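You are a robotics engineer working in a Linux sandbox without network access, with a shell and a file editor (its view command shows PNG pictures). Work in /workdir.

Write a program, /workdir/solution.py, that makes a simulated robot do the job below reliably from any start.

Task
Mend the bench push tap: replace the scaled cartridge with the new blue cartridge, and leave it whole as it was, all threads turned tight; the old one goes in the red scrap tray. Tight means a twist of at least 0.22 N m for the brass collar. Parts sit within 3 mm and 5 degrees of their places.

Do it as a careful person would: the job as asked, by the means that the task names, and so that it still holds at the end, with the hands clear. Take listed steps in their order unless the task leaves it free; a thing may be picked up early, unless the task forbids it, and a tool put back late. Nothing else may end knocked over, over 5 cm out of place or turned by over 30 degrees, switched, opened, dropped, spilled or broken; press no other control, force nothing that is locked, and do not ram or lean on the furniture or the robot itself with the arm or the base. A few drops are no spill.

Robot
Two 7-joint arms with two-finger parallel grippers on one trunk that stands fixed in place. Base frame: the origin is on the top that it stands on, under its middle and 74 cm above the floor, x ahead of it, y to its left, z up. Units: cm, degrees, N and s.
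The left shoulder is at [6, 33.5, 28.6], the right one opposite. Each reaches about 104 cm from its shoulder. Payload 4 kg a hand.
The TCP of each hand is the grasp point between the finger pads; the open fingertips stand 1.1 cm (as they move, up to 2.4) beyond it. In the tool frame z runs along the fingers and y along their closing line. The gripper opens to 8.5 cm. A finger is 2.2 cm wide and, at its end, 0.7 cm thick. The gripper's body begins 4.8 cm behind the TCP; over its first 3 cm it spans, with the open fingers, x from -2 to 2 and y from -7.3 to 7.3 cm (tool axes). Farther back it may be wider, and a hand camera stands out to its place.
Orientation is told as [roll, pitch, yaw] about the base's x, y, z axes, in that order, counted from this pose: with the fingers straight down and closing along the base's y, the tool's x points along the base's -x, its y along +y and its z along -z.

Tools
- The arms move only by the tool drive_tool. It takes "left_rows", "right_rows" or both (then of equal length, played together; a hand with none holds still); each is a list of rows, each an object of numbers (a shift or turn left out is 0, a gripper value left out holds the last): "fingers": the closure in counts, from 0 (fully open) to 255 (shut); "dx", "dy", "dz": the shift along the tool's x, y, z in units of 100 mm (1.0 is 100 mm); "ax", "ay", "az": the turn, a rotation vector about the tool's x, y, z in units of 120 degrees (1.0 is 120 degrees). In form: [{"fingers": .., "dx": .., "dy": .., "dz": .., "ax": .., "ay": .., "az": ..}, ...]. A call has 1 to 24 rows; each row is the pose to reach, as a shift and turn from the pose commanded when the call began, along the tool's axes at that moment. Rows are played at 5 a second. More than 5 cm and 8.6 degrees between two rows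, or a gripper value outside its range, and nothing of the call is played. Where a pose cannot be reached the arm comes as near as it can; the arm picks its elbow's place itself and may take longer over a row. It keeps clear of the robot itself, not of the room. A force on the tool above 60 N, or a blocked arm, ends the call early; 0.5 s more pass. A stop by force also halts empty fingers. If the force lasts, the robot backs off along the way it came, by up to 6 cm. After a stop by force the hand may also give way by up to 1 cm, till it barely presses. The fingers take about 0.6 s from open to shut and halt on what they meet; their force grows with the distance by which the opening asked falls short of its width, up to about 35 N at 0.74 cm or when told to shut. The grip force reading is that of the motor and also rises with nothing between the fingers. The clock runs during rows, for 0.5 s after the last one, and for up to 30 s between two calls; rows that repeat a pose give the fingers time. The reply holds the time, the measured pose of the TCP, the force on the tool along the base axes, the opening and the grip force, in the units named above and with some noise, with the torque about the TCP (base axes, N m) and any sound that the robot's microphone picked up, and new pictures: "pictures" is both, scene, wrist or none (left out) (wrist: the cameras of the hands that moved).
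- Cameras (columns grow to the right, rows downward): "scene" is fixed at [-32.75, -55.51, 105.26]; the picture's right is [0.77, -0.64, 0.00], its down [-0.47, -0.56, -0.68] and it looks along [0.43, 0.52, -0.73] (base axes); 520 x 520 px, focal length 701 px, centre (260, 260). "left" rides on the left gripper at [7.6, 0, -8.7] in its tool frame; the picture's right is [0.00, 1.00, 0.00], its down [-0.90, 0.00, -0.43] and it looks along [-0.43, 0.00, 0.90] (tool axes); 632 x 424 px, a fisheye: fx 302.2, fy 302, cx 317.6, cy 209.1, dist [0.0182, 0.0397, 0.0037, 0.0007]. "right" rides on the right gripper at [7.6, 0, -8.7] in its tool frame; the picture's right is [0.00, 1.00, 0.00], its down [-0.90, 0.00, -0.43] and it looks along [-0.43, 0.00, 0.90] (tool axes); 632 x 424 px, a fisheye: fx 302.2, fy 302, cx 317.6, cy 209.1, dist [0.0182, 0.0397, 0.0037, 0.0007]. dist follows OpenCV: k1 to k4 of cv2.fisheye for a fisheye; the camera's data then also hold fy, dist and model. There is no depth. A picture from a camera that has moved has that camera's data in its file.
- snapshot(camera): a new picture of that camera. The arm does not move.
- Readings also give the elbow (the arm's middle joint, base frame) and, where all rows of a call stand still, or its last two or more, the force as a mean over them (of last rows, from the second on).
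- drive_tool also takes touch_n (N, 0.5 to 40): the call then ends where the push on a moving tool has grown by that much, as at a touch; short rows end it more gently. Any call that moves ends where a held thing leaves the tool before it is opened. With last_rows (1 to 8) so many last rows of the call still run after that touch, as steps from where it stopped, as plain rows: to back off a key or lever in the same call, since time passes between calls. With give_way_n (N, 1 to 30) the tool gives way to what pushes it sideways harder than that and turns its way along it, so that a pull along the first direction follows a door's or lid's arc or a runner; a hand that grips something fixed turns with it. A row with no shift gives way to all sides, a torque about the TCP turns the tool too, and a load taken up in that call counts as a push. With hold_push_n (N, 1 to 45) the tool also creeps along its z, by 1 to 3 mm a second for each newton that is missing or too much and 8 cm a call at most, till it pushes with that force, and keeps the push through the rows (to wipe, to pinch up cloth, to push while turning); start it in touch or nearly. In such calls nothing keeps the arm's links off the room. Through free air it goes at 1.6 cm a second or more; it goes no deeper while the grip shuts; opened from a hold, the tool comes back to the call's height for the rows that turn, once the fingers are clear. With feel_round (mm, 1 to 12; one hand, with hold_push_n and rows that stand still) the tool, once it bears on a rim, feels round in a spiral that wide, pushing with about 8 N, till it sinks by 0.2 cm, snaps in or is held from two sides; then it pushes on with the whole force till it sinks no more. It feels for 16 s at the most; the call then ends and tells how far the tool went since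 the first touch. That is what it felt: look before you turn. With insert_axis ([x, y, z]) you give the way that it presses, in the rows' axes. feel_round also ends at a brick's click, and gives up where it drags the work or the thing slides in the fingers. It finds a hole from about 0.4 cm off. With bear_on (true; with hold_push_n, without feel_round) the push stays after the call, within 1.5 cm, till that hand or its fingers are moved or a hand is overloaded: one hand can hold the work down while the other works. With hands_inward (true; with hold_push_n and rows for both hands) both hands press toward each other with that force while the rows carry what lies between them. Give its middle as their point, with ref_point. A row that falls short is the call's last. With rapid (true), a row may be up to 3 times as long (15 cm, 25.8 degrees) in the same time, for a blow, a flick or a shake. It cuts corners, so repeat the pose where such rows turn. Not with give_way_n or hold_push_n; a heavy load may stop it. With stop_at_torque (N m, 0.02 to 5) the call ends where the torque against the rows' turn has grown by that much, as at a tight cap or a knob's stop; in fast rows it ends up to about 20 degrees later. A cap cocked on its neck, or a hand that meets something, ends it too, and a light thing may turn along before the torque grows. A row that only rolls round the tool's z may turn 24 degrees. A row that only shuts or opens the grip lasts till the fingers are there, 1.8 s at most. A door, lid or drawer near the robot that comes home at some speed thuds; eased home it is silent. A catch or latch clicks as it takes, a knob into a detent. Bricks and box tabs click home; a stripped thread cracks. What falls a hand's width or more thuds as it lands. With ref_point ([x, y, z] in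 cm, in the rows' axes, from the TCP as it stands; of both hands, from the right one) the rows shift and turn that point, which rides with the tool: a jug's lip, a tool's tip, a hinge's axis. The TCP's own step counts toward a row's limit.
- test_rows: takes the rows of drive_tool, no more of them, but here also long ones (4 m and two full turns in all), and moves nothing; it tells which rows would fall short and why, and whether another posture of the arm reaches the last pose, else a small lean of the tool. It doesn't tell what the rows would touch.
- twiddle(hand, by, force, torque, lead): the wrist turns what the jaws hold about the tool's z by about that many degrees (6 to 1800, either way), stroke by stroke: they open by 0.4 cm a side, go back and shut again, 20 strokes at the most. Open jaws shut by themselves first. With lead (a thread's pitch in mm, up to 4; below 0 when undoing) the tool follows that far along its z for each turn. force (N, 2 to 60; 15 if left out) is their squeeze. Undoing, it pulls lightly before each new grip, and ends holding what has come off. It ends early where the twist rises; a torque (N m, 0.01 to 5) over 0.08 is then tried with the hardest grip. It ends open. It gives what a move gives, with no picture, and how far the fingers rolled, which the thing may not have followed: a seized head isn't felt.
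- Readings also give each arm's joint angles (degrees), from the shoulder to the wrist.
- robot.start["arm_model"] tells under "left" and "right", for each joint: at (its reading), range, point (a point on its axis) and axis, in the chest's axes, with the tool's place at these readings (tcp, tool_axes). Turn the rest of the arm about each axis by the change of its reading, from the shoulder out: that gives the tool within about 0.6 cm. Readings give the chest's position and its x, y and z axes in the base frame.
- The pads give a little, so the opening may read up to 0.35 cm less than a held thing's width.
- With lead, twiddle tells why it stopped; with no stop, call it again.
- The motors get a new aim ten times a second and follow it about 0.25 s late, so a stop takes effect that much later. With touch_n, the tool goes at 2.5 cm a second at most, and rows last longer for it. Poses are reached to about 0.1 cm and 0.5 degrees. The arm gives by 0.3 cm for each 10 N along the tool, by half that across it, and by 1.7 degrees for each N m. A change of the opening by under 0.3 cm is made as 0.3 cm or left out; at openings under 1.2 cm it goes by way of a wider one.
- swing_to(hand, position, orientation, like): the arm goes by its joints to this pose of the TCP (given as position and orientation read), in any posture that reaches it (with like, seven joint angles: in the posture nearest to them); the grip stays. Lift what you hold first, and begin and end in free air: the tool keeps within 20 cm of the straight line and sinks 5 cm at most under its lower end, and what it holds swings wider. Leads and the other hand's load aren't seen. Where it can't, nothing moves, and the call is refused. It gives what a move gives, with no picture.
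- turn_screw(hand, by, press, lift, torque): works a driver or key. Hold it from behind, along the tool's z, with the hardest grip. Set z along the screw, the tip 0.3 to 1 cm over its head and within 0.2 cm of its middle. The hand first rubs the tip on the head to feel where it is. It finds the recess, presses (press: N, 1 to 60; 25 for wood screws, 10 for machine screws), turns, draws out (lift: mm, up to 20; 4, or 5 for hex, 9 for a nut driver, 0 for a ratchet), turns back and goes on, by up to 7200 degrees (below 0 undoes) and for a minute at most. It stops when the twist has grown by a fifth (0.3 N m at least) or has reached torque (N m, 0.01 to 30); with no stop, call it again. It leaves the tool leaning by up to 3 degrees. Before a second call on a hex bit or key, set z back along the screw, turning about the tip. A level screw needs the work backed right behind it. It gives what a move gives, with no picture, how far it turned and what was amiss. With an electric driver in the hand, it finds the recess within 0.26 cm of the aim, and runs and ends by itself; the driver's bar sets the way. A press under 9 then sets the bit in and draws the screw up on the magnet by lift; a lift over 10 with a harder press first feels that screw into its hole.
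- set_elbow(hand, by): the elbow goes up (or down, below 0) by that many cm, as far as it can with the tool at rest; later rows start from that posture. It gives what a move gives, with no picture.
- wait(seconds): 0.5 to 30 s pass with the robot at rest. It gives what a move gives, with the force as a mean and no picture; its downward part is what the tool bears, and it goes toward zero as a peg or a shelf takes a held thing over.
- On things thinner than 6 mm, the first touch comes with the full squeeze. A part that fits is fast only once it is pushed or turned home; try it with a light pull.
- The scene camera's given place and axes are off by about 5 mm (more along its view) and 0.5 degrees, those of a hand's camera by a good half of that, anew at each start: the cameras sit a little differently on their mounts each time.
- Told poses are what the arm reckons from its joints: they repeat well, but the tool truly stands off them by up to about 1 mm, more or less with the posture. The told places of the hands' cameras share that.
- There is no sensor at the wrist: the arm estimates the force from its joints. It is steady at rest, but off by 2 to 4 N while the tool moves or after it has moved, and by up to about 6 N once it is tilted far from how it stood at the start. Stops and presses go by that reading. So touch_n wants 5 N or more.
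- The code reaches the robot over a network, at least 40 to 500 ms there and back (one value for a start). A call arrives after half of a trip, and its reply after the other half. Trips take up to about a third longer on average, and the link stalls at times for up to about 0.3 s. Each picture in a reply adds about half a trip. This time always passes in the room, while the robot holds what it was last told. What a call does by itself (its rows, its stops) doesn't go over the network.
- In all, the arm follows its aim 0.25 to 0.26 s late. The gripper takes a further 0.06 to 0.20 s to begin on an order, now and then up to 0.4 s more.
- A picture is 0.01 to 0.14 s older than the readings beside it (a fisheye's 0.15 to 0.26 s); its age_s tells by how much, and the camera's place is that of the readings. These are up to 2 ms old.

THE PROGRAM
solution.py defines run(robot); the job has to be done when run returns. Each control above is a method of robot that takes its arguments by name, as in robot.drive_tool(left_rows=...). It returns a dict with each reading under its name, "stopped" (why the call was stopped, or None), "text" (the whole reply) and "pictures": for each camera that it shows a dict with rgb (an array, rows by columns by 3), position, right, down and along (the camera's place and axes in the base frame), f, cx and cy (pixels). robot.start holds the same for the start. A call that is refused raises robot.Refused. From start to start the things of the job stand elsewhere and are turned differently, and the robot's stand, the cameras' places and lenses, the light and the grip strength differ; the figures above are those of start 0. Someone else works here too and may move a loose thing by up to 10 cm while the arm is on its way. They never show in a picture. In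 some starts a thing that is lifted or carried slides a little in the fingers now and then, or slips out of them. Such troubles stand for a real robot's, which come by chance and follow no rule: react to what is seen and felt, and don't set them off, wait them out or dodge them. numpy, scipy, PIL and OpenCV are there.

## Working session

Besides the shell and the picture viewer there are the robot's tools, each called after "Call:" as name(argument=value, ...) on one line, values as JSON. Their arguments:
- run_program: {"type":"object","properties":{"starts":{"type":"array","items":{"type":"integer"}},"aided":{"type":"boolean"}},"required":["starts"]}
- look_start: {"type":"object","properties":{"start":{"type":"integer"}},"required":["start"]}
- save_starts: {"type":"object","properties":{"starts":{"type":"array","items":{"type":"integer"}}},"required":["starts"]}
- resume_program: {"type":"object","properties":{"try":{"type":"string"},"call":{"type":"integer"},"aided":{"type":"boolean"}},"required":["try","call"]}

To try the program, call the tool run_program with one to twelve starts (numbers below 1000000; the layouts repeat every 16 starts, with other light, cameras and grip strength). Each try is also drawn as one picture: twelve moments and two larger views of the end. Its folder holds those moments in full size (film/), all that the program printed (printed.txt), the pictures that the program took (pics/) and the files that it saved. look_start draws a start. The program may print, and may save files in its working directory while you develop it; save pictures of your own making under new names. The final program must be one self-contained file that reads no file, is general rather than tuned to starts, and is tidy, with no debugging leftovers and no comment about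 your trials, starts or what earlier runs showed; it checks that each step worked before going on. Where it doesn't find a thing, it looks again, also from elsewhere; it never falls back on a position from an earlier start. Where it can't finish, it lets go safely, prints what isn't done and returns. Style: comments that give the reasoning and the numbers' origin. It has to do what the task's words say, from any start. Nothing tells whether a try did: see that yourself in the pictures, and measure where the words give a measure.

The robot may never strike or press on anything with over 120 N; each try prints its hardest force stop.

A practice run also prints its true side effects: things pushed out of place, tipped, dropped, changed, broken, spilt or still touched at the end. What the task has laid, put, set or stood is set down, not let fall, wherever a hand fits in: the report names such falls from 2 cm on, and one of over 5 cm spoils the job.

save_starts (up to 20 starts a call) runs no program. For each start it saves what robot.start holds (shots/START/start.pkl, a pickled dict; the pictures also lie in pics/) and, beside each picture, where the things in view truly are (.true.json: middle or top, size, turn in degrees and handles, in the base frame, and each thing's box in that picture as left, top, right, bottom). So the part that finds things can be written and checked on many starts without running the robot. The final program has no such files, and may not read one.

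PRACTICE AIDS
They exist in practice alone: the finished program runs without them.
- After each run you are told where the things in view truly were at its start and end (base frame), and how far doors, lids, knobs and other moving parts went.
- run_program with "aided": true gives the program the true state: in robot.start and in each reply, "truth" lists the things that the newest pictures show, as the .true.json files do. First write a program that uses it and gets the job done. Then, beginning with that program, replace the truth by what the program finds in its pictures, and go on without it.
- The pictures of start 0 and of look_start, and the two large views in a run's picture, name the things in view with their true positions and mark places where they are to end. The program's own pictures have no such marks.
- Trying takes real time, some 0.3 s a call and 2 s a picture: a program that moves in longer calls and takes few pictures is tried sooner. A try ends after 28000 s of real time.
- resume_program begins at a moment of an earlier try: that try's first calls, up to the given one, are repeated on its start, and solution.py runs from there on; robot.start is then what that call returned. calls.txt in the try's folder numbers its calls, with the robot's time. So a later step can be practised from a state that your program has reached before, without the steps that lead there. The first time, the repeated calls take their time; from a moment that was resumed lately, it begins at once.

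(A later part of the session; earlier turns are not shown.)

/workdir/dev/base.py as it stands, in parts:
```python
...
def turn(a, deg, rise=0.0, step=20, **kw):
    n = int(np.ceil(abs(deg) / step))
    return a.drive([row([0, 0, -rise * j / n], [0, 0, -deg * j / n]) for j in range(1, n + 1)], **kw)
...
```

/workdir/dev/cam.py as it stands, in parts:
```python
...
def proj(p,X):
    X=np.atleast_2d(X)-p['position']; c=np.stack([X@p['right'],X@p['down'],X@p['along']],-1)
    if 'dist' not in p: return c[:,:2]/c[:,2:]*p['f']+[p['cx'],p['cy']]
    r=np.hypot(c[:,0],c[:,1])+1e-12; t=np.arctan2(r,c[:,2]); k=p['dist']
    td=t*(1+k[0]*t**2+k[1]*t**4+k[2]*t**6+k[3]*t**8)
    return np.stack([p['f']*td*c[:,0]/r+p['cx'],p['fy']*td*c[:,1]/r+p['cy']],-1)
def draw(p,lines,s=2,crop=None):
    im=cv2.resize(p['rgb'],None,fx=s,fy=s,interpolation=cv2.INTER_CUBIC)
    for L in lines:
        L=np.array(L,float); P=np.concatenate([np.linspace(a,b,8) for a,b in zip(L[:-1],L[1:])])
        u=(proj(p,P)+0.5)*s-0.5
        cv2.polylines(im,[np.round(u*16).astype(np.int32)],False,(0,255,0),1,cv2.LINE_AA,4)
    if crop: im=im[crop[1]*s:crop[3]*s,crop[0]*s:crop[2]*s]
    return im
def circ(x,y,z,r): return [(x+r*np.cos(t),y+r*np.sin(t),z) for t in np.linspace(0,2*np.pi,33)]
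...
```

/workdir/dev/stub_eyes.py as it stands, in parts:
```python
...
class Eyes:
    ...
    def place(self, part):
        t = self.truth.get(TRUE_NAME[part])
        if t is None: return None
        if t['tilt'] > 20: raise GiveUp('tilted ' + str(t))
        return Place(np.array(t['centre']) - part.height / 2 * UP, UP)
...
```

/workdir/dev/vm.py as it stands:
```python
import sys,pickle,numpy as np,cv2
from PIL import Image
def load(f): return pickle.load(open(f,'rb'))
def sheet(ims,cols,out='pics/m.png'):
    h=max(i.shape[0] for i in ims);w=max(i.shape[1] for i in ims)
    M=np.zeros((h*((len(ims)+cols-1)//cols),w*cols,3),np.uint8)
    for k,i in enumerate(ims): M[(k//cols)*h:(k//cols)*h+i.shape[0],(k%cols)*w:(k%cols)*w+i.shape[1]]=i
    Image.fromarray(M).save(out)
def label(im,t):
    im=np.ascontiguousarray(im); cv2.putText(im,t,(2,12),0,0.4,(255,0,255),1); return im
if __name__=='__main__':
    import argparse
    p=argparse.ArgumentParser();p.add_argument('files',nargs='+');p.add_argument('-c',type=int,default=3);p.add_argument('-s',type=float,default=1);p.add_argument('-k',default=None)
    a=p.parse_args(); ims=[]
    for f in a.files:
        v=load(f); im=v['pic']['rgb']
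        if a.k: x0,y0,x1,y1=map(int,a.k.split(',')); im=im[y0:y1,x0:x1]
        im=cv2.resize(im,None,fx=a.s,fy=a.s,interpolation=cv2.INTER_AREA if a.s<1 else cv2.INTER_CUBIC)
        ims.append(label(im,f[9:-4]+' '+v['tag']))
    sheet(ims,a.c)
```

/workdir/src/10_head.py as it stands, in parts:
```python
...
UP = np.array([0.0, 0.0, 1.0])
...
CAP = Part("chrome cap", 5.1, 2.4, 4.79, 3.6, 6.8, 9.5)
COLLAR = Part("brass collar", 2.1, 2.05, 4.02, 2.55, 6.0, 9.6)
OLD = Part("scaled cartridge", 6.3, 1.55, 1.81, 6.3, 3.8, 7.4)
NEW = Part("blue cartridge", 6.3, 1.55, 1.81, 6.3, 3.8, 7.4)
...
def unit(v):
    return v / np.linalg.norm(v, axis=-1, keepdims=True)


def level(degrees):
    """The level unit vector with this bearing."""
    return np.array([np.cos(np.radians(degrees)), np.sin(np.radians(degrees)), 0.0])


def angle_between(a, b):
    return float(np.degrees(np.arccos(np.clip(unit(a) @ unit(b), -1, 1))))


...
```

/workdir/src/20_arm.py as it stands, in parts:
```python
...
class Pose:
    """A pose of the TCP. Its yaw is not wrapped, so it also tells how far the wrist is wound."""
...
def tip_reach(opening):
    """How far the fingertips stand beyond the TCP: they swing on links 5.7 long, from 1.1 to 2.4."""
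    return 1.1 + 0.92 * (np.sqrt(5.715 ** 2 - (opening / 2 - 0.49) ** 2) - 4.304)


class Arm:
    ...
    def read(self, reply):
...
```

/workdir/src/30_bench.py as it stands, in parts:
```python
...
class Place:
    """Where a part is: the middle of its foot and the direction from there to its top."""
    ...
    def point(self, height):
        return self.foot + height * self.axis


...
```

```bash
cd /workdir && for d in runs/016_start{6,9,12,13,14,16,18,19,20,21}; do echo $d; grep -B2 'note turned' $d/log.txt | tail -7 | grep -v '^--' | grep -v note | sed -E 's/\{.stop_at_torque.: 0.45\}//; s/F \[[^]]*\]//; s/ez [0-9.]*//' | cut -c1-175; done 2>&1 | head -50; grep -h "heard" runs/016*/log.txt runs/015*/printed.txt | grep -o "heard: [a-z ,]*" | sort | uniq -c
```

```text
runs/016_start6
 312.1 l fingers  [19.05, -1.01, 12.23] [0.0, 0.0, 130.4]  Tz 0.11 w 4.04 j7 28.7   
 316.0 l play  [19.01, -1.04, 12.21] [-0.2, -0.1, 83.3]  Tz 0.11 w 3.96 j7 65.4  stopped in row 11 (left hand): the torque grew by the amount asked; the commanded pose is now 
 319.8 l fingers  [18.97, -0.95, 12.12] [-0.2, -0.1, 130.7]  Tz -0.08 w 4.04 j7 29.1   
 321.8 l play  [19.01, -1.02, 12.15] [-0.1, -0.1, 114.3]  Tz 0.13 w 3.92 j7 42.4  stopped in row 5 (left hand): the torque grew by the amount asked; the commanded pose is now 
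runs/016_start9
 325.9 l fingers  [18.96, -1.04, 12.16] [0.0, -0.1, 130.2]  Tz 0.11 w 3.93 j7 29.8   
 328.1 l play  [18.96, -1.04, 12.15] [-0.2, -0.2, 98.2]  Tz -0.07 w 3.96 j7 55.2  stopped in row 8 (left hand): the torque grew by the amount asked; the commanded pose is now 
 331.9 l fingers  [18.99, -1.06, 12.15] [0.1, 0.0, 130.7]  Tz -0.05 w 3.93 j7 30.8   
 332.8 l play  [19.0, -1.08, 12.16] [0.0, 0.0, 129.9]  Tz -0.13 w 3.93 j7 31.0  stopped in row 2 (left hand): the torque grew by the amount asked; the commanded pose is now th
runs/016_start12
 314.2 l fingers  [18.97, -1.03, 12.19] [0.1, -0.2, 130.0]  Tz 0.13 w 4.03 j7 28.2   
 317.6 l play  [18.94, -0.99, 12.19] [0.1, -0.1, 85.3]  Tz -0.11 w 3.91 j7 63.3  stopped in row 11 (left hand): the torque grew by the amount asked; the commanded pose is now 
 321.4 l fingers  [18.94, -1.03, 12.11] [0.1, 0.0, 130.5]  Tz 0.01 w 4.03 j7 28.9   
 322.4 l play  [18.94, -1.04, 12.1] [0.0, 0.0, 128.2]  Tz -0.2 w 4.03 j7 30.3  stopped in row 2 (left hand): the torque grew by the amount asked; the commanded pose is now the
runs/016_start13
 426.9 l fingers  [18.94, -0.96, 12.26] [0.0, -0.1, 130.5]  Tz 0.01 w 3.92 j7 28.1   
 429.9 l play  [18.97, -0.94, 12.24] [0.0, -0.1, 93.7]  Tz -0.02 w 3.92 j7 56.9  stopped in row 8 (left hand): the torque grew by the amount asked; the commanded pose is now t
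 434.9 l fingers  [18.98, -1.01, 12.17] [0.0, 0.0, 130.8]  Tz -0.07 w 4.0 j7 29.9   
 436.5 l play  [18.97, -1.01, 12.16] [-0.1, -0.1, 122.8]  Tz 0.01 w 3.92 j7 35.6  stopped in row 4 (left hand): the torque grew by the amount asked; the commanded pose is now 
runs/016_start14
 369.8 l fingers  [19.06, -1.03, 12.2] [-0.2, 0.1, 130.6]  Tz -0.18 w 3.92 j7 29.5   
 372.7 l play  [19.01, -1.01, 12.19] [-0.3, 0.2, 98.9]  Tz -0.25 w 3.92 j7 55.0  stopped in row 7 (left hand): the torque grew by the amount asked; the commanded pose is now t
 376.5 l fingers  [19.03, -1.01, 12.16] [-0.3, -0.1, 130.8]  Tz -0.02 w 3.96 j7 29.9   
 377.7 l play  [19.05, -1.07, 12.17] [-0.2, -0.1, 128.8]  Tz -0.26 w 3.92 j7 31.2  stopped in row 2 (left hand): the torque grew by the amount asked; the commanded pose is now
runs/016_start16
 367.6 l fingers  [18.98, -1.02, 12.22] [-0.2, -0.2, 130.4]  Tz -0.01 w 4.03 j7 32.6   
 371.7 l play  [18.94, -1.08, 12.19] [-0.1, -0.6, 84.0]  Tz 0.02 w 3.96 j7 69.3  stopped in row 11 (left hand): the torque grew by the amount asked; the commanded pose is now 
 376.2 l fingers  [19.03, -1.06, 12.15] [0.1, 0.1, 130.8]  Tz -0.03 w 4.03 j7 32.4   
 378.3 l play  [18.95, -1.03, 12.14] [0.0, 0.0, 114.5]  Tz 0.04 w 3.92 j7 45.2  stopped in row 5 (left hand): the torque grew by the amount asked; the commanded pose is now th
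runs/016_start18
 367.2 l fingers  [18.99, -0.97, 12.17] [0.2, 0.2, 130.6]  Tz -0.02 w 3.92 j7 29.9   
 370.1 l play  [19.0, -0.97, 12.16] [0.1, 0.2, 98.9]  Tz -0.09 w 3.92 j7 55.0  stopped in row 7 (left hand): the torque grew by the amount asked; the commanded pose is now the
 374.6 l fingers  [19.01, -1.0, 12.16] [-0.1, -0.1, 130.8]  Tz -0.12 w 3.92 j7 30.3   
 375.7 l play  [19.06, -1.08, 12.15] [-0.1, -0.1, 128.7]  Tz -0.09 w 3.92 j7 31.5  stopped in row 2 (left hand): the torque grew by the amount asked; the commanded pose is now
runs/016_start19
 327.4 l fingers  [18.97, -0.95, 12.15] [0.1, 0.0, 130.8]  Tz -0.14 w 3.92 j7 31.8   
 329.7 l play  [18.98, -0.94, 12.14] [0.1, -0.1, 98.9]  Tz -0.22 w 3.92 j7 57.4  stopped in row 7 (left hand): the torque grew by the amount asked; the commanded pose is now t
 332.9 l fingers  [19.02, -1.01, 12.16] [0.0, 0.0, 130.8]  Tz -0.17 w 3.95 j7 32.6   
 333.8 l play  [19.05, -1.07, 12.17] [-0.1, 0.1, 129.7]  Tz -0.19 w 3.92 j7 33.1  stopped in row 2 (left hand): the torque grew by the amount asked; the commanded pose is now 
runs/016_start20
 386.1 l fingers  [18.97, -0.99, 12.2] [0.1, 0.0, 130.8]  Tz -0.04 w 3.91 j7 33.1   
 388.8 l play  [19.0, -0.97, 12.18] [0.0, 0.0, 101.7]  Tz -0.13 w 3.91 j7 56.5  stopped in row 7 (left hand): the torque grew by the amount asked; the commanded pose is now th
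 393.4 l fingers  [18.98, -1.01, 12.19] [0.0, 0.1, 131.1]  Tz -0.06 w 3.91 j7 32.7   
 394.6 l play  [18.99, -1.03, 12.18] [0.0, 0.1, 130.6]  Tz -0.05 w 3.91 j7 32.8  stopped in row 2 (left hand): the torque grew by the amount asked; the commanded pose is now t
runs/016_start21
 385.2 l fingers  [18.91, -0.9, 12.17] [0.0, -0.1, 130.5]  Tz 0.13 w 4.04 j7 26.9   
 389.2 l play  [19.01, -0.91, 12.16] [0.1, -0.3, 81.9]  Tz -0.03 w 3.96 j7 65.0  stopped in row 12 (left hand): the torque grew by the amount asked; the commanded pose is now 
 393.8 l fingers  [18.96, -0.96, 12.13] [0.1, -0.1, 130.5]  Tz 0.12 w 4.04 j7 28.1   
 396.2 l play  [18.97, -0.94, 12.14] [0.1, -0.1, 112.6]  Tz -0.11 w 3.96 j7 42.2  stopped in row 6 (left hand): the torque grew by the amount asked; the commanded pose is now 
     20 heard: pop
     17 heard: snap
      1 heard: thud
```

```bash
cd /workdir && cat > dev/calib0.py <<'E'
# rough dev calibration by the dot's centroid, to measure the parts' shapes
import sys,glob,pickle,numpy as np,cv2
sys.path.insert(0,'dev')
from cam import *
from scipy.optimize import least_squares
from scipy.spatial.transform import Rotation as R
def corr(p,c):
    A=np.array([p['right'],p['down'],p['along']]).T; B=A@R.from_rotvec(c[3:6],degrees=True).as_matrix()
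    return dict(p,position=p['position']+A@c[:3],right=B[:,0],down=B[:,1],along=B[:,2])
def dot(p,X):
    f=p['rgb'][...,2].astype(np.float32)-p['rgb'][...,0]
    g=np.linspace(-1.3,1.3,61); G=np.stack(list(np.meshgrid(g,g))+[np.zeros((61,61))],-1).reshape(-1,3); G=G[np.hypot(G[:,0],G[:,1])<1.3]
    for _ in range(5):
        u=proj(p,X+G).astype(np.float32); s=cv2.remap(f,u[None,:,0],u[None,:,1],1)[0]
        lo,hi=np.percentile(s,[25,80]); w=np.clip((s-lo)/(hi-lo)*3-1,0,1); X=X+(G*w[:,None]).sum(0)/w.sum()
    return proj(p,X)[0],np.sqrt(w.mean())*1.3
def calibrate(vs,free_z=False):
    obs=[dot(v['pic'],np.array([19,-1,14.6])) for v in vs]
    def res(c):
        return np.concatenate([proj(corr(v['pic'],c),np.array([c[6],c[7],c[8]]))[0]-o[0] for v,o in zip(vs,obs)]+[c[:3]/0.3*0.5,c[3:6]/0.3*0.5,[(c[8]-14.6)/(1 if free_z else 0.02)*0.5]])
    s=least_squares(res,[0,0,0,0,0,0,19,-1,14.6]); return s.x,s.fun[:2*len(vs)],[o[1] for o in obs]
def loadrun(d): return [pickle.load(open(f,'rb')) for f in sorted(glob.glob(d+'/v*.pkl'))]
if __name__=='__main__':
    np.set_printoptions(precision=2,suppress=True,linewidth=200)
    for d in sorted(glob.glob('runs/01[56]_*'))[:12]:
        V=loadrun(d)
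        for side in('left','right'):
            vs=[v for v in V if v['side']==side and v['tag'] in('calibrate','overview')]
            c,r,rad=calibrate(vs,True); print(d[9:],side[0],c,'rms %.2f'%r.std(),'r %.2f'%np.mean(rad))
E
python dev/calib0.py
```

```text
start1 l [-0.09 -0.   -0.05 -0.35  0.55 -0.28 19.07 -1.01 13.96] rms 0.56 r 0.78
start1 r [ 0.23  0.06  0.02 -0.04  0.41 -0.32 18.99 -0.89 15.01] rms 0.59 r 0.83
start10 l [-0.08 -0.15 -0.05 -0.22  0.29  0.14 19.06 -0.93 14.55] rms 0.41 r 0.81
start10 r [ 0.05 -0.13 -0.1  -0.05  0.25  0.14 18.9  -0.99 14.12] rms 0.92 r 0.77
start11 l [ 0.01 -0.13 -0.06  0.03  0.16 -0.09 19.09 -1.08 14.58] rms 0.22 r 0.82
start11 r [-0.24  0.1   0.12 -0.38  0.22 -0.18 19.1  -0.87 15.21] rms 0.53 r 0.85
start3 l [-0.17 -0.34 -0.2  -0.11  0.26 -0.11 18.92 -1.1  14.35] rms 0.34 r 0.80
start3 r [ 0.37  0.09  0.1  -0.15 -0.14 -0.4  19.15 -0.99 15.27] rms 1.06 r 0.84
start4 l [-0.02 -0.08 -0.01 -0.43  0.15 -0.41 18.93 -0.92 14.77] rms 0.29 r 0.82
start4 r [ 0.18 -0.09  0.   -0.14  0.23 -0.24 18.86 -1.08 15.13] rms 0.33 r 0.84
start5 l [ 0.23  0.24  0.15 -0.51  0.35 -0.03 18.91 -0.91 14.74] rms 0.44 r 0.82
start5 r [-0.   -0.13 -0.14 -0.2  -0.04 -0.1  18.95 -1.06 14.65] rms 0.65 r 0.82
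start7 l [ 0.   -0.28 -0.19 -0.13  0.14  0.19 19.08 -1.05 14.1 ] rms 0.44 r 0.79
start7 r [ 0.2  -0.04 -0.03 -0.16  0.05  0.02 19.08 -0.94 14.65] rms 0.70 r 0.81
start8 l [ 0.37  0.08  0.08 -0.18  0.35  0.14 18.99 -0.99 14.88] rms 0.30 r 0.83
start8 r [ 0.06 -0.24 -0.27 -0.46  0.09 -0.41 19.03 -1.01 14.23] rms 0.84 r 0.77
start12 l [ 0.06 -0.19 -0.06 -0.2   0.41  0.02 19.01 -0.98 14.69] rms 0.35 r 0.82
start12 r [ 0.13 -0.15 -0.07 -0.45 -0.08 -0.58 18.93 -0.82 14.87] rms 0.56 r 0.83
start13 l [ 0.01 -0.32 -0.2  -0.04  0.07 -0.28 18.86 -0.9  14.11] rms 0.21 r 0.79
start13 r [ 0.09 -0.06 -0.01 -0.28  0.07 -0.4  19.04 -1.04 14.7 ] rms 0.87 r 0.81
start14 l [ 0.14 -0.11 -0.04 -0.22  0.37 -0.02 19.05 -0.88 14.66] rms 0.23 r 0.81
start14 r [ 0.23 -0.18 -0.06 -0.4   0.22 -0.59 18.93 -0.95 14.75] rms 0.92 r 0.80
start15 l [-0.12  0.25  0.15 -0.06  0.06 -0.3  19.17 -0.99 14.94] rms 0.14 r 0.84
start15 r [ 0.05 -0.21 -0.03 -0.22 -0.03 -0.39 18.93 -0.9  14.62] rms 0.91 r 0.80
```

```bash
cd /workdir && cat > dev/ov.py <<'E'
import sys; sys.path.insert(0,'dev')
from calib0 import *
from vm import sheet
np.set_printoptions(precision=2,suppress=True,linewidth=200)
d=sys.argv[1]; V=loadrun(d); C={}
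for side in('left','right'):
    vs=[v for v in V if v['side']==side and v['tag'] in('calibrate','overview')]
    C[side],r,rad=calibrate(vs); print(C[side],r)
CART=[(0,1.2),(3.5,1.2),(3.5,1.55),(3.75,1.55),(3.75,.9),(5.4,.9),(5.4,.4),(6.3,.4)]
SH={'blue cartridge':(6.3,CART),'scaled cartridge':(6.3,CART),'brass collar':(2.1,[(0,2.05),(2.1,1.85),(2.1,1.05)]),'chrome push cap':(5.1,[(0,2.4),(5.1,2.0),(5.1,.82)])}
ims=[]
for a in sys.argv[2:]:
    k,n=a.split(':'); v=V[int(k)-1]; p=corr(v['pic'],C[v['side']]); t=[t for t in v['truth'] if t['name'].startswith(n)][0]
    H,sh=SH[t['name']]; c=np.array(t['centre']); z0=t['foot_top_z'][0]; print(t)
    u=proj(p,c)[0].astype(int); x0,y0=max(u[0]-62,0),max(u[1]-70,0)
    crop=(x0,y0,x0+124,y0+140)
    ims.append((draw(p,[],3,crop),draw(p,[circ(c[0],c[1],z0+h,r) for h,r in sh],3,crop)))
sheet([i[0] for i in ims]+[i[1] for i in ims],len(ims))
E
python dev/ov.py runs/015_start11 34:blue 33:blue 41:brass 47:chrome
```

```text
[ 0.01 -0.12 -0.08  0.03  0.16 -0.09 19.09 -1.08 14.6 ] [ 0.02  0.01  0.33  0.07 -0.12 -0.43 -0.29  0.33 -0.24 -0.19  0.25  0.09  0.13  0.15]
[-0.24 -0.16  0.66 -0.37  0.22 -0.18 19.09 -0.87 14.6 ] [-0.    0.41  0.56  0.61 -0.05 -0.17 -1.05  0.49 -0.15 -0.65  0.33 -0.84  0.48  0.46]
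{'name': 'blue cartridge', 'centre': [18.9, 8.4, 3.2], 'size': [3.1, 3.1, 6.3], 'yaw': 79.0, 'tilt': 0, 'foot_top_z': [0.0, 6.3]}
{'name': 'blue cartridge', 'centre': [18.9, 8.4, 3.2], 'size': [3.1, 3.1, 6.3], 'yaw': 79.0, 'tilt': 0, 'foot_top_z': [0.0, 6.3]}
{'name': 'brass collar', 'centre': [9.0, -12.0, 1.1], 'size': [4.1, 4.1, 2.1], 'yaw': -71.0, 'tilt': 0, 'foot_top_z': [0.0, 2.1]}
{'name': 'chrome push cap', 'centre': [19.0, -13.9, 2.6], 'size': [4.8, 4.8, 5.1], 'yaw': -55.0, 'tilt': 0, 'foot_top_z': [0.0, 5.1]}
```

View /workdir/pics/m.png

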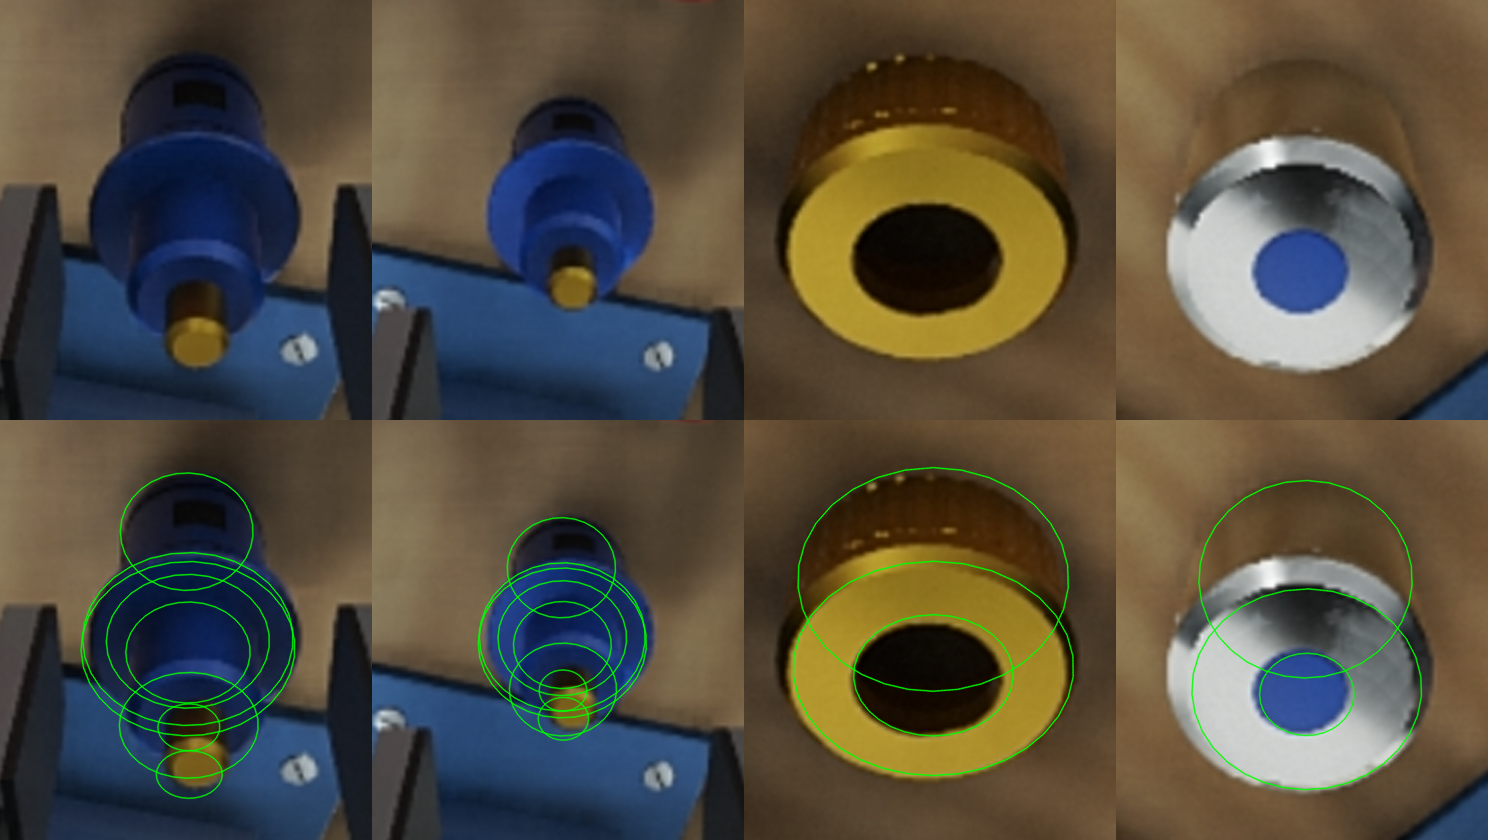

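```bash
cd /workdir && cat > dev/match0.py <<'E'
import sys; sys.path.insert(0,'dev')
import numpy as np, cv2, time
from scipy.spatial.transform import Rotation
exec(open('src/10_head.py').read()); exec(open('src/20_arm.py').read()); exec(open('src/30_bench.py').read())
WOOD=(1.22,1.0,0.73); CHROME=(1.3,1.3,1.3); MIRROR=(0.95,0.75,0.52); DOT=(0.55,0.75,1.3)
GOLD=(1.45,1.15,0.38); BRASS=(0.65,0.42,0.16); HOLE=(0.45,0.35,0.22); BLUE=(0.22,0.43,0.95); NAVY=(0.2,0.27,0.55)
SCALE=(0.8,0.62,0.38); GREEN=(0.8,0.95,0.6)
SHAPES={CAP:((0,4.7,2.4,MIRROR),(4.7,5.0,2.3,CHROME),(5.0,5.1,0.82,DOT)),
 COLLAR:((0.1,1.85,2.02,BRASS),(2.09,2.1,1.82,GOLD),(2.1,2.11,0.98,HOLE)),
 NEW:((0.1,3.5,1.2,NAVY),(3.5,3.75,1.55,BLUE),(3.75,5.25,0.9,BLUE),(5.25,6.15,0.4,BRASS),(6.15,6.27,0.4,GOLD)),
 OLD:((0.1,3.5,1.2,SCALE),(3.5,3.75,1.55,SCALE),(3.75,5.25,0.9,SCALE),(5.25,6.15,0.4,SCALE),(6.15,6.27,0.4,GREEN))}
OPPONENT=np.array([[1,-1,0],[0,-1,1],[0.13,0.13,0.13]],np.float32)
class Picture:
    def __init__(self, shot, fix):
        self.shot=shot
        told=np.array([shot['right'],shot['down'],shot['along']]).T
        self.eye=shot['position']+told@fix[:3]
        self.axes=told@Rotation.from_rotvec(fix[3:6],degrees=True).as_matrix()
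        rgb=shot['rgb'].astype(np.float32)+4
        r,g,b=cv2.split(rgb)
        wood=(r>1.08*g)&(r<1.45*g)&(b>0.6*g)&(b<0.85*g)&(g>50)
        self.colours=rgb*np.float32(WOOD/np.median(rgb[wood],axis=0))
        self.tones=cv2.GaussianBlur(self.colours@OPPONENT.T,(0,0),0.8)
    def pixels(self,points):
        local=(points-self.eye)@self.axes
        off=np.hypot(local[...,0],local[...,1])+1e-9
        angle=np.arctan2(off,local[...,2]); k=self.shot['dist']; s=angle*angle
        bent=angle*(1+s*(k[0]+s*(k[1]+s*(k[2]+s*k[3]))))
        return local[...,:2]*(bent/off)[...,None]*(self.shot['f'],self.shot['fy'])+(self.shot['cx'],self.shot['cy'])
    def sample(self,image,points):
        return cv2.remap(image,self.pixels(points).astype(np.float32),None,cv2.INTER_LINEAR,borderMode=cv2.BORDER_REPLICATE)
def frame(axis):
    side=unit(np.cross(axis,[0.1,1,0.2])); return np.array([side,np.cross(axis,side),axis])
def colours_seen(shape,eye,points):
    ray=points-eye
    a,b=(ray[:,:2]**2).sum(1),ray[:,:2]@eye[:2]
    nearest,seen=np.full(len(ray),np.inf),np.tile(WOOD,(len(ray),1))
    for low,high,radius,colour in shape:
        square=b*b-a*(eye[:2]@eye[:2]-radius**2); root=np.sqrt(np.abs(square))
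        ends=(np.array([low,high])-eye[2])/ray[:,2:]
        enter,leave=np.maximum((-b-root)/a,ends.min(1)),np.minimum((root-b)/a,ends.max(1))
        hit=(square>0)&(enter<=leave)&(enter<nearest)
        nearest[hit],seen[hit]=enter[hit],colour
    return seen
def outline(shape,place,eye):
    F=frame(place.axis); eye=F@(eye-place.foot)
    points,tangents=[],[]
    for low,high,radius,_ in shape:
        turns=np.arange(0,360,14/radius); ring=np.array([level(t) for t in turns])
        for h in (low,high):
            points.append(radius*ring+h*UP); tangents.append(np.cross(UP,ring))
        graze=np.degrees(np.arccos(min(radius/np.hypot(*eye[:2]),1)))
        for s in (-1,1):
            hs=np.arange(low+0.15,high,0.3)
            points.append(radius*level(np.degrees(np.arctan2(eye[1],eye[0]))+s*graze)+hs[:,None]*UP); tangents.append(np.tile(UP,(len(hs),1)))
    points,tangents=np.vstack(points),np.vstack(tangents)
    across=unit(np.cross(tangents,points-eye))
    step=colours_seen(shape,eye,points+0.003*across)-colours_seen(shape,eye,points-0.003*across)
    keep=step.any(1)
    return place.foot+points[keep]@F,across[keep]@F,step[keep]@OPPONENT.T
def agreement(pic,points,across,steps,reach):
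    size=np.linalg.norm(steps,axis=1)
    seen=((pic.sample(pic.tones,points+reach*across)-pic.sample(pic.tones,points-reach*across))*steps).sum(-1)/size
    return np.clip(seen,-0.2*size,size).sum(-1)/size.sum()
def fit(pic,shape,place,pivot,freedoms,stiff=None):
    """freedoms: rows of shift(3) and turn(3, deg): the half range"""
    freedoms=np.array(freedoms,float); n=len(freedoms)
    stiff=np.zeros(n) if stiff is None else np.array(stiff)
    arm=np.linalg.norm(freedoms[:,:3],axis=1)+np.radians(np.linalg.norm(freedoms[:,3:],axis=1))*3
    best=np.zeros(n); half=np.ones(n); centre=place.point(pivot); now=place
    for reach in (0.25,0.14,0.08,0.06,0.06):
        count=np.clip(np.ceil(half*arm/reach),2,12).astype(int)
        grid=np.stack(np.meshgrid(*[np.linspace(-h,h,2*c+1) for h,c in zip(half,count)]),-1).reshape(-1,n)
        move=grid@freedoms
        pts,across,steps=outline(shape,now,pic.eye); c=now.point(pivot)
        moved=c+move[:,None,:3]+(pts-c)@Rotation.from_rotvec(-move[:,3:],degrees=True).as_matrix()
        score=agreement(pic,moved,across,steps,reach)
        k=np.argmax(score-((best+grid)**2*stiff).sum(1)); best=best+grid[k]; half=half/count*1.0
        m=best@freedoms; axis=Rotation.from_rotvec(m[3:],degrees=True).apply(place.axis)
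        now=Place(centre+m[:3]-pivot*axis,axis)
    pts,across,steps=outline(shape,now,pic.eye)
    return now,float(agreement(pic,pts[None],across,steps,0.15)[0])
def show(pic,shape,place,s=3,half=65):
    pts,_,_=outline(shape,place,pic.eye); u=pic.pixels(pts); c=np.round(u.mean(0)).astype(int)
    x0,y0=np.clip(c[0]-half,0,632-2*half),np.clip(c[1]-half,0,424-2*half)
    im=cv2.resize(pic.shot['rgb'][y0:y0+2*half,x0:x0+2*half],None,fx=s,fy=s,interpolation=cv2.INTER_CUBIC)
    for p in (u-[x0,y0]+0.5)*s-0.5: cv2.circle(im,(int(round(p[0])),int(round(p[1]))),1,(0,255,0),-1)
    return im
NAME={CAP:'chrome push cap',COLLAR:'brass collar',OLD:'scaled cartridge',NEW:'blue cartridge'}
if __name__=='__main__':
    from calib0 import calibrate,loadrun,glob
    from vm import sheet,label
    np.set_printoptions(precision=2,suppress=True,linewidth=200)
    E={}; ims=[]; rng=np.random.default_rng(0); t0=time.time(); N=0
    for d in sorted(glob.glob('runs/01[56]_*')):
        V=loadrun(d); C={s:calibrate([v for v in V if v['side']==s and v['tag'] in('calibrate','overview')])[0] for s in('left','right')}
        for i,v in enumerate(V):
            T={t['name']:t for t in v['truth']}
            for part in SHAPES:
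                if not v['tag'].endswith(part.name) or NAME[part] not in T: continue
                t=T[NAME[part]]; true=np.array(t['centre'])-part.height/2*UP
                pic=Picture(v['pic'],C[v['side']]); pose=Pose(v['at'],v['angles']); N+=1
                kind=v['tag'][:-len(part.name)-1]
                if kind=='held':
                    x=unit(pose.axes[:,0]*[1,1,0]); y=pose.axes[:,1]
                    g=Place(true+rng.uniform(0,1)*UP+rng.normal(0,0.04)*x,UP)
                    pl,q=fit(pic,SHAPES[part],Place(g.foot-0.6*UP,UP),part.grip_z-1.4,[[0,0,1.0,0,0,0],[*0.3*x,0,0,0],[*0.2*y,0,0,0],[0,0,0,*4*y]],[0,0.15,0.03,0.1])
                else:
                    true[2]=t['foot_top_z'][0]
                    pl,q=fit(pic,SHAPES[part],Place(true+[*rng.uniform(-1,1,2),0],UP),0,[[1.5,0,0,0,0,0],[0,1.5,0,0,0,0]])
                e=pl.point(part.height/2)-true-part.height/2*UP; e=Pose([0,0,0],[0,0,pose.yaw]).axes.T@e
                E.setdefault((part.name,kind),[]).append([*e,angle_between(pl.axis,UP),q])
                if np.hypot(*e[:2])>0.3 or abs(e[2])>0.4: print(d[9:],i+1,v['tag'],e,round(q,2)); ims.append(label(show(pic,SHAPES[part],pl,2),f'{d[14:]} {i+1} {q:.2f}'))
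    print((time.time()-t0)/N)
    for k,e in sorted(E.items()): e=np.array(e); print(k,len(e),'mean',e.mean(0),'sd',e.std(0),'qmin %.2f'%e[:,4].min())
    if ims: sheet(ims[:24],6)
E
python dev/match0.py | tail -45
```

```text
start1 36 held blue cartridge [-0.02  0.01 -0.45] 0.4
start11 23 held brass collar [-0.    0.04  0.87] 0.2
start11 43 held brass collar [0.05 0.04 0.72] 0.23
start4 27 before scaled cartridge [ 0.46 -0.16 -0.  ] 0.46
start12 22 held brass collar [ 0.13 -0.14  1.43] 0.21
start12 23 held brass collar [ 0.08 -0.08  0.56] 0.23
start12 44 held brass collar [-0.07 -0.07  1.18] 0.15
start13 22 held brass collar [0.04 0.06 0.42] 0.19
start13 43 held brass collar [0.11 0.03 1.89] 0.23
start13 44 held brass collar [0.08 0.02 1.8 ] 0.23
start16 22 held brass collar [0.05 0.07 0.47] 0.19
start18 49 held chrome cap [-0.02 -0.07  0.41] 0.39
start19 22 held brass collar [ 0.02 -0.02  1.24] 0.2
start19 23 held brass collar [-0.04 -0.01  0.56] 0.22
start20 27 before scaled cartridge [ 0.33  0.02 -0.  ] 0.44
start21 27 before scaled cartridge [ 0.4  -0.16 -0.  ] 0.42
start21 35 held blue cartridge [ 0.02 -0.08  0.56] 0.39
start21 37 held blue cartridge [ 0.05 -0.06  0.41] 0.41
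start21 38 held blue cartridge [ 0.05 -0.06  0.56] 0.32
0.06325785084280451
('blue cartridge', 'after fit') 18 mean [-0.   -0.01 -0.    0.    0.61] sd [0.12 0.08 0.   0.   0.11] qmin 0.45
('blue cartridge', 'find') 36 mean [-0.01 -0.    0.    0.    0.7 ] sd [0.1  0.1  0.   0.   0.09] qmin 0.52
('blue cartridge', 'held') 72 mean [ 0.01  0.01 -0.02  0.34  0.39] sd [0.04 0.07 0.19 0.23 0.07] qmin 0.21
('brass collar', 'after fit') 17 mean [-0.02  0.02 -0.    0.    0.53] sd [0.07 0.07 0.   0.   0.08] qmin 0.39
('brass collar', 'after set') 18 mean [-0.02  0.01  0.    0.    0.69] sd [0.06 0.1  0.   0.   0.08] qmin 0.54
('brass collar', 'before') 20 mean [-0.02  0.01 -0.    0.    0.57] sd [0.09 0.07 0.   0.   0.1 ] qmin 0.36
('brass collar', 'find') 36 mean [-0.    0.03  0.    0.    0.7 ] sd [0.07 0.09 0.   0.   0.09] qmin 0.54
('brass collar', 'held') 145 mean [0.03 0.   0.07 0.21 0.43] sd [0.04 0.08 0.32 0.18 0.21] qmin 0.09
('chrome cap', 'after fit') 17 mean [ 0.06  0.03 -0.    0.    0.63] sd [0.07 0.09 0.   0.   0.05] qmin 0.54
('chrome cap', 'after set') 20 mean [0.08 0.01 0.   0.   0.78] sd [0.06 0.13 0.   0.   0.04] qmin 0.69
('chrome cap', 'before') 20 mean [ 0.04  0.03 -0.    0.    0.63] sd [0.09 0.07 0.   0.   0.05] qmin 0.54
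('chrome cap', 'find') 36 mean [0.07 0.01 0.   0.   0.64] sd [0.09 0.1  0.   0.   0.14] qmin 0.40
('chrome cap', 'held') 148 mean [-0.01  0.01  0.17  0.56  0.39] sd [0.04 0.08 0.14 0.39 0.04] qmin 0.31
('scaled cartridge', 'after set') 18 mean [-0.01 -0.01  0.    0.    0.51] sd [0.1  0.09 0.   0.   0.03] qmin 0.45
('scaled cartridge', 'before') 18 mean [ 0.14 -0.01 -0.    0.    0.44] sd [0.14 0.09 0.   0.   0.06] qmin 0.31
('scaled cartridge', 'held') 72 mean [-0.01  0.03  0.04  0.6   0.47] sd [0.06 0.08 0.13 0.51 0.11] qmin 0.18
```

View /workdir/pics/m.png

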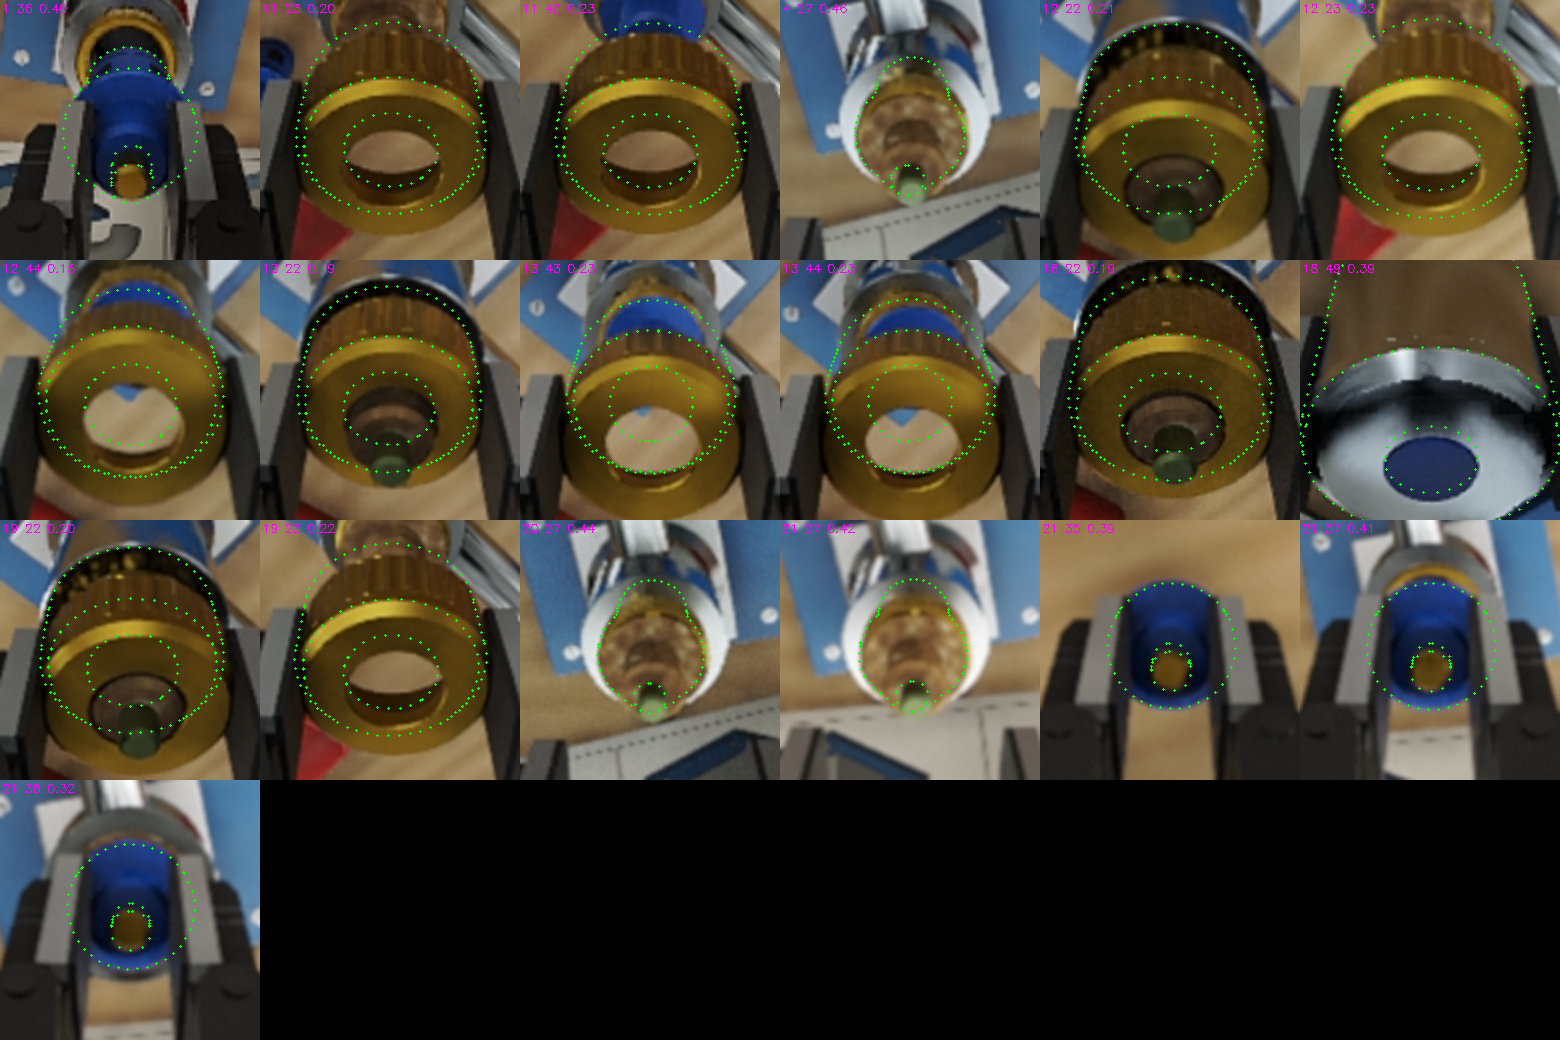

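```bash
cd /workdir && python - <<'E'
s=open('dev/match0.py').read()
s=s.replace("OPPONENT=np.array([[1,-1,0],[0,-1,1],[0.13,0.13,0.13]],np.float32)","""import os
LW=float(os.environ.get('LW',0.15)); PW=float(os.environ.get('PW',1)); OFF=float(os.environ.get('OFF',0.08))
def tone(c):
    c=np.asarray(c,np.float32); m=c.mean(-1)+OFF
    return np.stack([(c[...,0]-c[...,1])/m**PW,(c[...,2]-c[...,1])/m**PW,LW*np.log(m)],-1)""")
s=s.replace("self.tones=cv2.GaussianBlur(self.colours@OPPONENT.T,(0,0),0.8)","self.tones=tone(cv2.GaussianBlur(self.colours,(0,0),0.7))")
s=s.replace("step=colours_seen(shape,eye,points+0.003*across)-colours_seen(shape,eye,points-0.003*across)","step=tone(colours_seen(shape,eye,points+0.003*across))-tone(colours_seen(shape,eye,points-0.003*across))")
s=s.replace("step[keep]@OPPONENT.T","step[keep]")
s=s.replace("def outline(shape,place,eye):","def outline(shape,place,pic):\n    a,b,c=outline0(shape,place,pic.eye); k=pic.visible(a); return a[k],b[k],c[k]\ndef outline0(shape,place,eye):")
s=s.replace("outline(shape,now,pic.eye)","outline(shape,now,pic)").replace("outline(shape,place,pic.eye); u","outline(shape,place,pic); u")
s=s.replace("    def sample(self","""    def visible(self,points):
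        along=points+np.linspace(0,0.5,16)[:,None,None]*(self.eye-points)
        x,y,z=np.moveaxis((along-self.pose.at)@self.pose.axes,-1,0)
        finger=(np.abs(x)<1.25)&(np.abs(np.abs(y)-self.width/2-0.6)<0.65)&(z<tip_reach(self.width)+0.1)
        intap=(np.hypot(points[:,0]-19,points[:,1]+1)<1.6)&(points[:,2]<10.95)
        return ~finger.any(0)&~intap
    def sample(self""")
s=s.replace("pose=Pose(v['at'],v['angles']); N+=1","pose=Pose(v['at'],v['angles']); N+=1; pic.pose,pic.width=pose,v['width']")
s=s.replace("HOLE=(0.45,0.35,0.22)","HOLE=(0.6,0.48,0.35)")
s=s.replace("V=loadrun(d); C={s:","V=loadrun(d); C={s:")
open('dev/match0.py','w').write(s)
E
for o in "LW=0.15 PW=1" "LW=0.3 PW=1" "LW=0.15 PW=0.6"; do echo $o; env $o python dev/match0.py > /tmp/o.txt; grep -c ^start /tmp/o.txt; grep -E "held|find|before" /tmp/o.txt | grep -v ^start; done
```

```text
LW=0.15 PW=1
10
('blue cartridge', 'find') 36 mean [-0.03  0.01  0.    0.    0.72] sd [0.1  0.11 0.   0.   0.09] qmin 0.54
('blue cartridge', 'held') 72 mean [-0.01  0.    0.01  0.61  0.61] sd [0.06 0.08 0.17 0.46 0.13] qmin 0.35
('brass collar', 'before') 20 mean [-0.11  0.01 -0.    0.    0.64] sd [0.1  0.07 0.   0.   0.04] qmin 0.55
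('brass collar', 'find') 36 mean [-0.09  0.03  0.    0.    0.7 ] sd [0.07 0.09 0.   0.   0.07] qmin 0.51
('brass collar', 'held') 145 mean [ 0.04  0.01 -0.05  0.5   0.66] sd [0.05 0.08 0.1  0.26 0.07] qmin 0.52
('chrome cap', 'before') 20 mean [ 0.04  0.02 -0.    0.    0.59] sd [0.08 0.07 0.   0.   0.08] qmin 0.43
('chrome cap', 'find') 36 mean [0.08 0.02 0.   0.   0.77] sd [0.09 0.1  0.   0.   0.11] qmin 0.57
('chrome cap', 'held') 148 mean [0.   0.01 0.1  0.54 0.47] sd [0.04 0.09 0.14 0.43 0.09] qmin 0.26
('scaled cartridge', 'before') 18 mean [ 0.13  0.02 -0.    0.    0.74] sd [0.12 0.08 0.   0.   0.04] qmin 0.67
('scaled cartridge', 'held') 72 mean [-0.01  0.03  0.04  0.36  0.5 ] sd [0.05 0.09 0.23 0.33 0.09] qmin 0.30
LW=0.3 PW=1
12
('blue cartridge', 'find') 36 mean [-0.03  0.01  0.    0.    0.72] sd [0.1  0.11 0.   0.   0.09] qmin 0.55
('blue cartridge', 'held') 72 mean [-0.    0.   -0.01  0.63  0.61] sd [0.06 0.08 0.19 0.44 0.13] qmin 0.38
('brass collar', 'before') 20 mean [-0.1   0.01 -0.    0.    0.58] sd [0.09 0.07 0.   0.   0.04] qmin 0.50
('brass collar', 'find') 36 mean [-0.05  0.03  0.    0.    0.7 ] sd [0.09 0.09 0.   0.   0.08] qmin 0.53
('brass collar', 'held') 145 mean [ 0.04  0.01 -0.04  0.41  0.63] sd [0.05 0.08 0.09 0.24 0.09] qmin 0.48
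('chrome cap', 'before') 20 mean [ 0.04  0.03 -0.    0.    0.59] sd [0.08 0.07 0.   0.   0.07] qmin 0.46
('chrome cap', 'find') 36 mean [0.08 0.02 0.   0.   0.73] sd [0.09 0.1  0.   0.   0.1 ] qmin 0.56
('chrome cap', 'held') 148 mean [0.   0.01 0.11 0.48 0.47] sd [0.04 0.08 0.15 0.4  0.08] qmin 0.27
('scaled cartridge', 'before') 18 mean [ 0.14  0.02 -0.    0.    0.74] sd [0.12 0.08 0.   0.   0.04] qmin 0.66
('scaled cartridge', 'held') 72 mean [-0.03  0.04  0.07  0.44  0.53] sd [0.05 0.09 0.14 0.34 0.09] qmin 0.32
LW=0.15 PW=0.6
4
('blue cartridge', 'find') 36 mean [-0.01  0.    0.    0.    0.72] sd [0.1  0.1  0.   0.   0.09] qmin 0.55
('blue cartridge', 'held') 72 mean [-0.01  0.01  0.02  0.51  0.58] sd [0.05 0.08 0.16 0.35 0.11] qmin 0.34
('brass collar', 'before') 20 mean [-0.08  0.01 -0.    0.    0.69] sd [0.09 0.07 0.   0.   0.04] qmin 0.61
('brass collar', 'find') 36 mean [-0.05  0.03  0.    0.    0.81] sd [0.08 0.09 0.   0.   0.06] qmin 0.65
('brass collar', 'held') 145 mean [ 0.04  0.01 -0.04  0.31  0.67] sd [0.04 0.08 0.09 0.21 0.13] qmin 0.45
('chrome cap', 'before') 20 mean [ 0.03  0.03 -0.    0.    0.61] sd [0.08 0.07 0.   0.   0.07] qmin 0.47
('chrome cap', 'find') 36 mean [0.08 0.01 0.   0.   0.74] sd [0.09 0.1  0.   0.   0.14] qmin 0.53
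('chrome cap', 'held') 148 mean [0.01 0.01 0.1  0.52 0.43] sd [0.04 0.08 0.15 0.41 0.07] qmin 0.26
('scaled cartridge', 'before') 18 mean [ 0.1   0.02 -0.    0.    0.71] sd [0.13 0.08 0.   0.   0.04] qmin 0.65
('scaled cartridge', 'held') 72 mean [-0.02  0.03  0.05  0.36  0.51] sd [0.05 0.09 0.14 0.29 0.08] qmin 0.36
```

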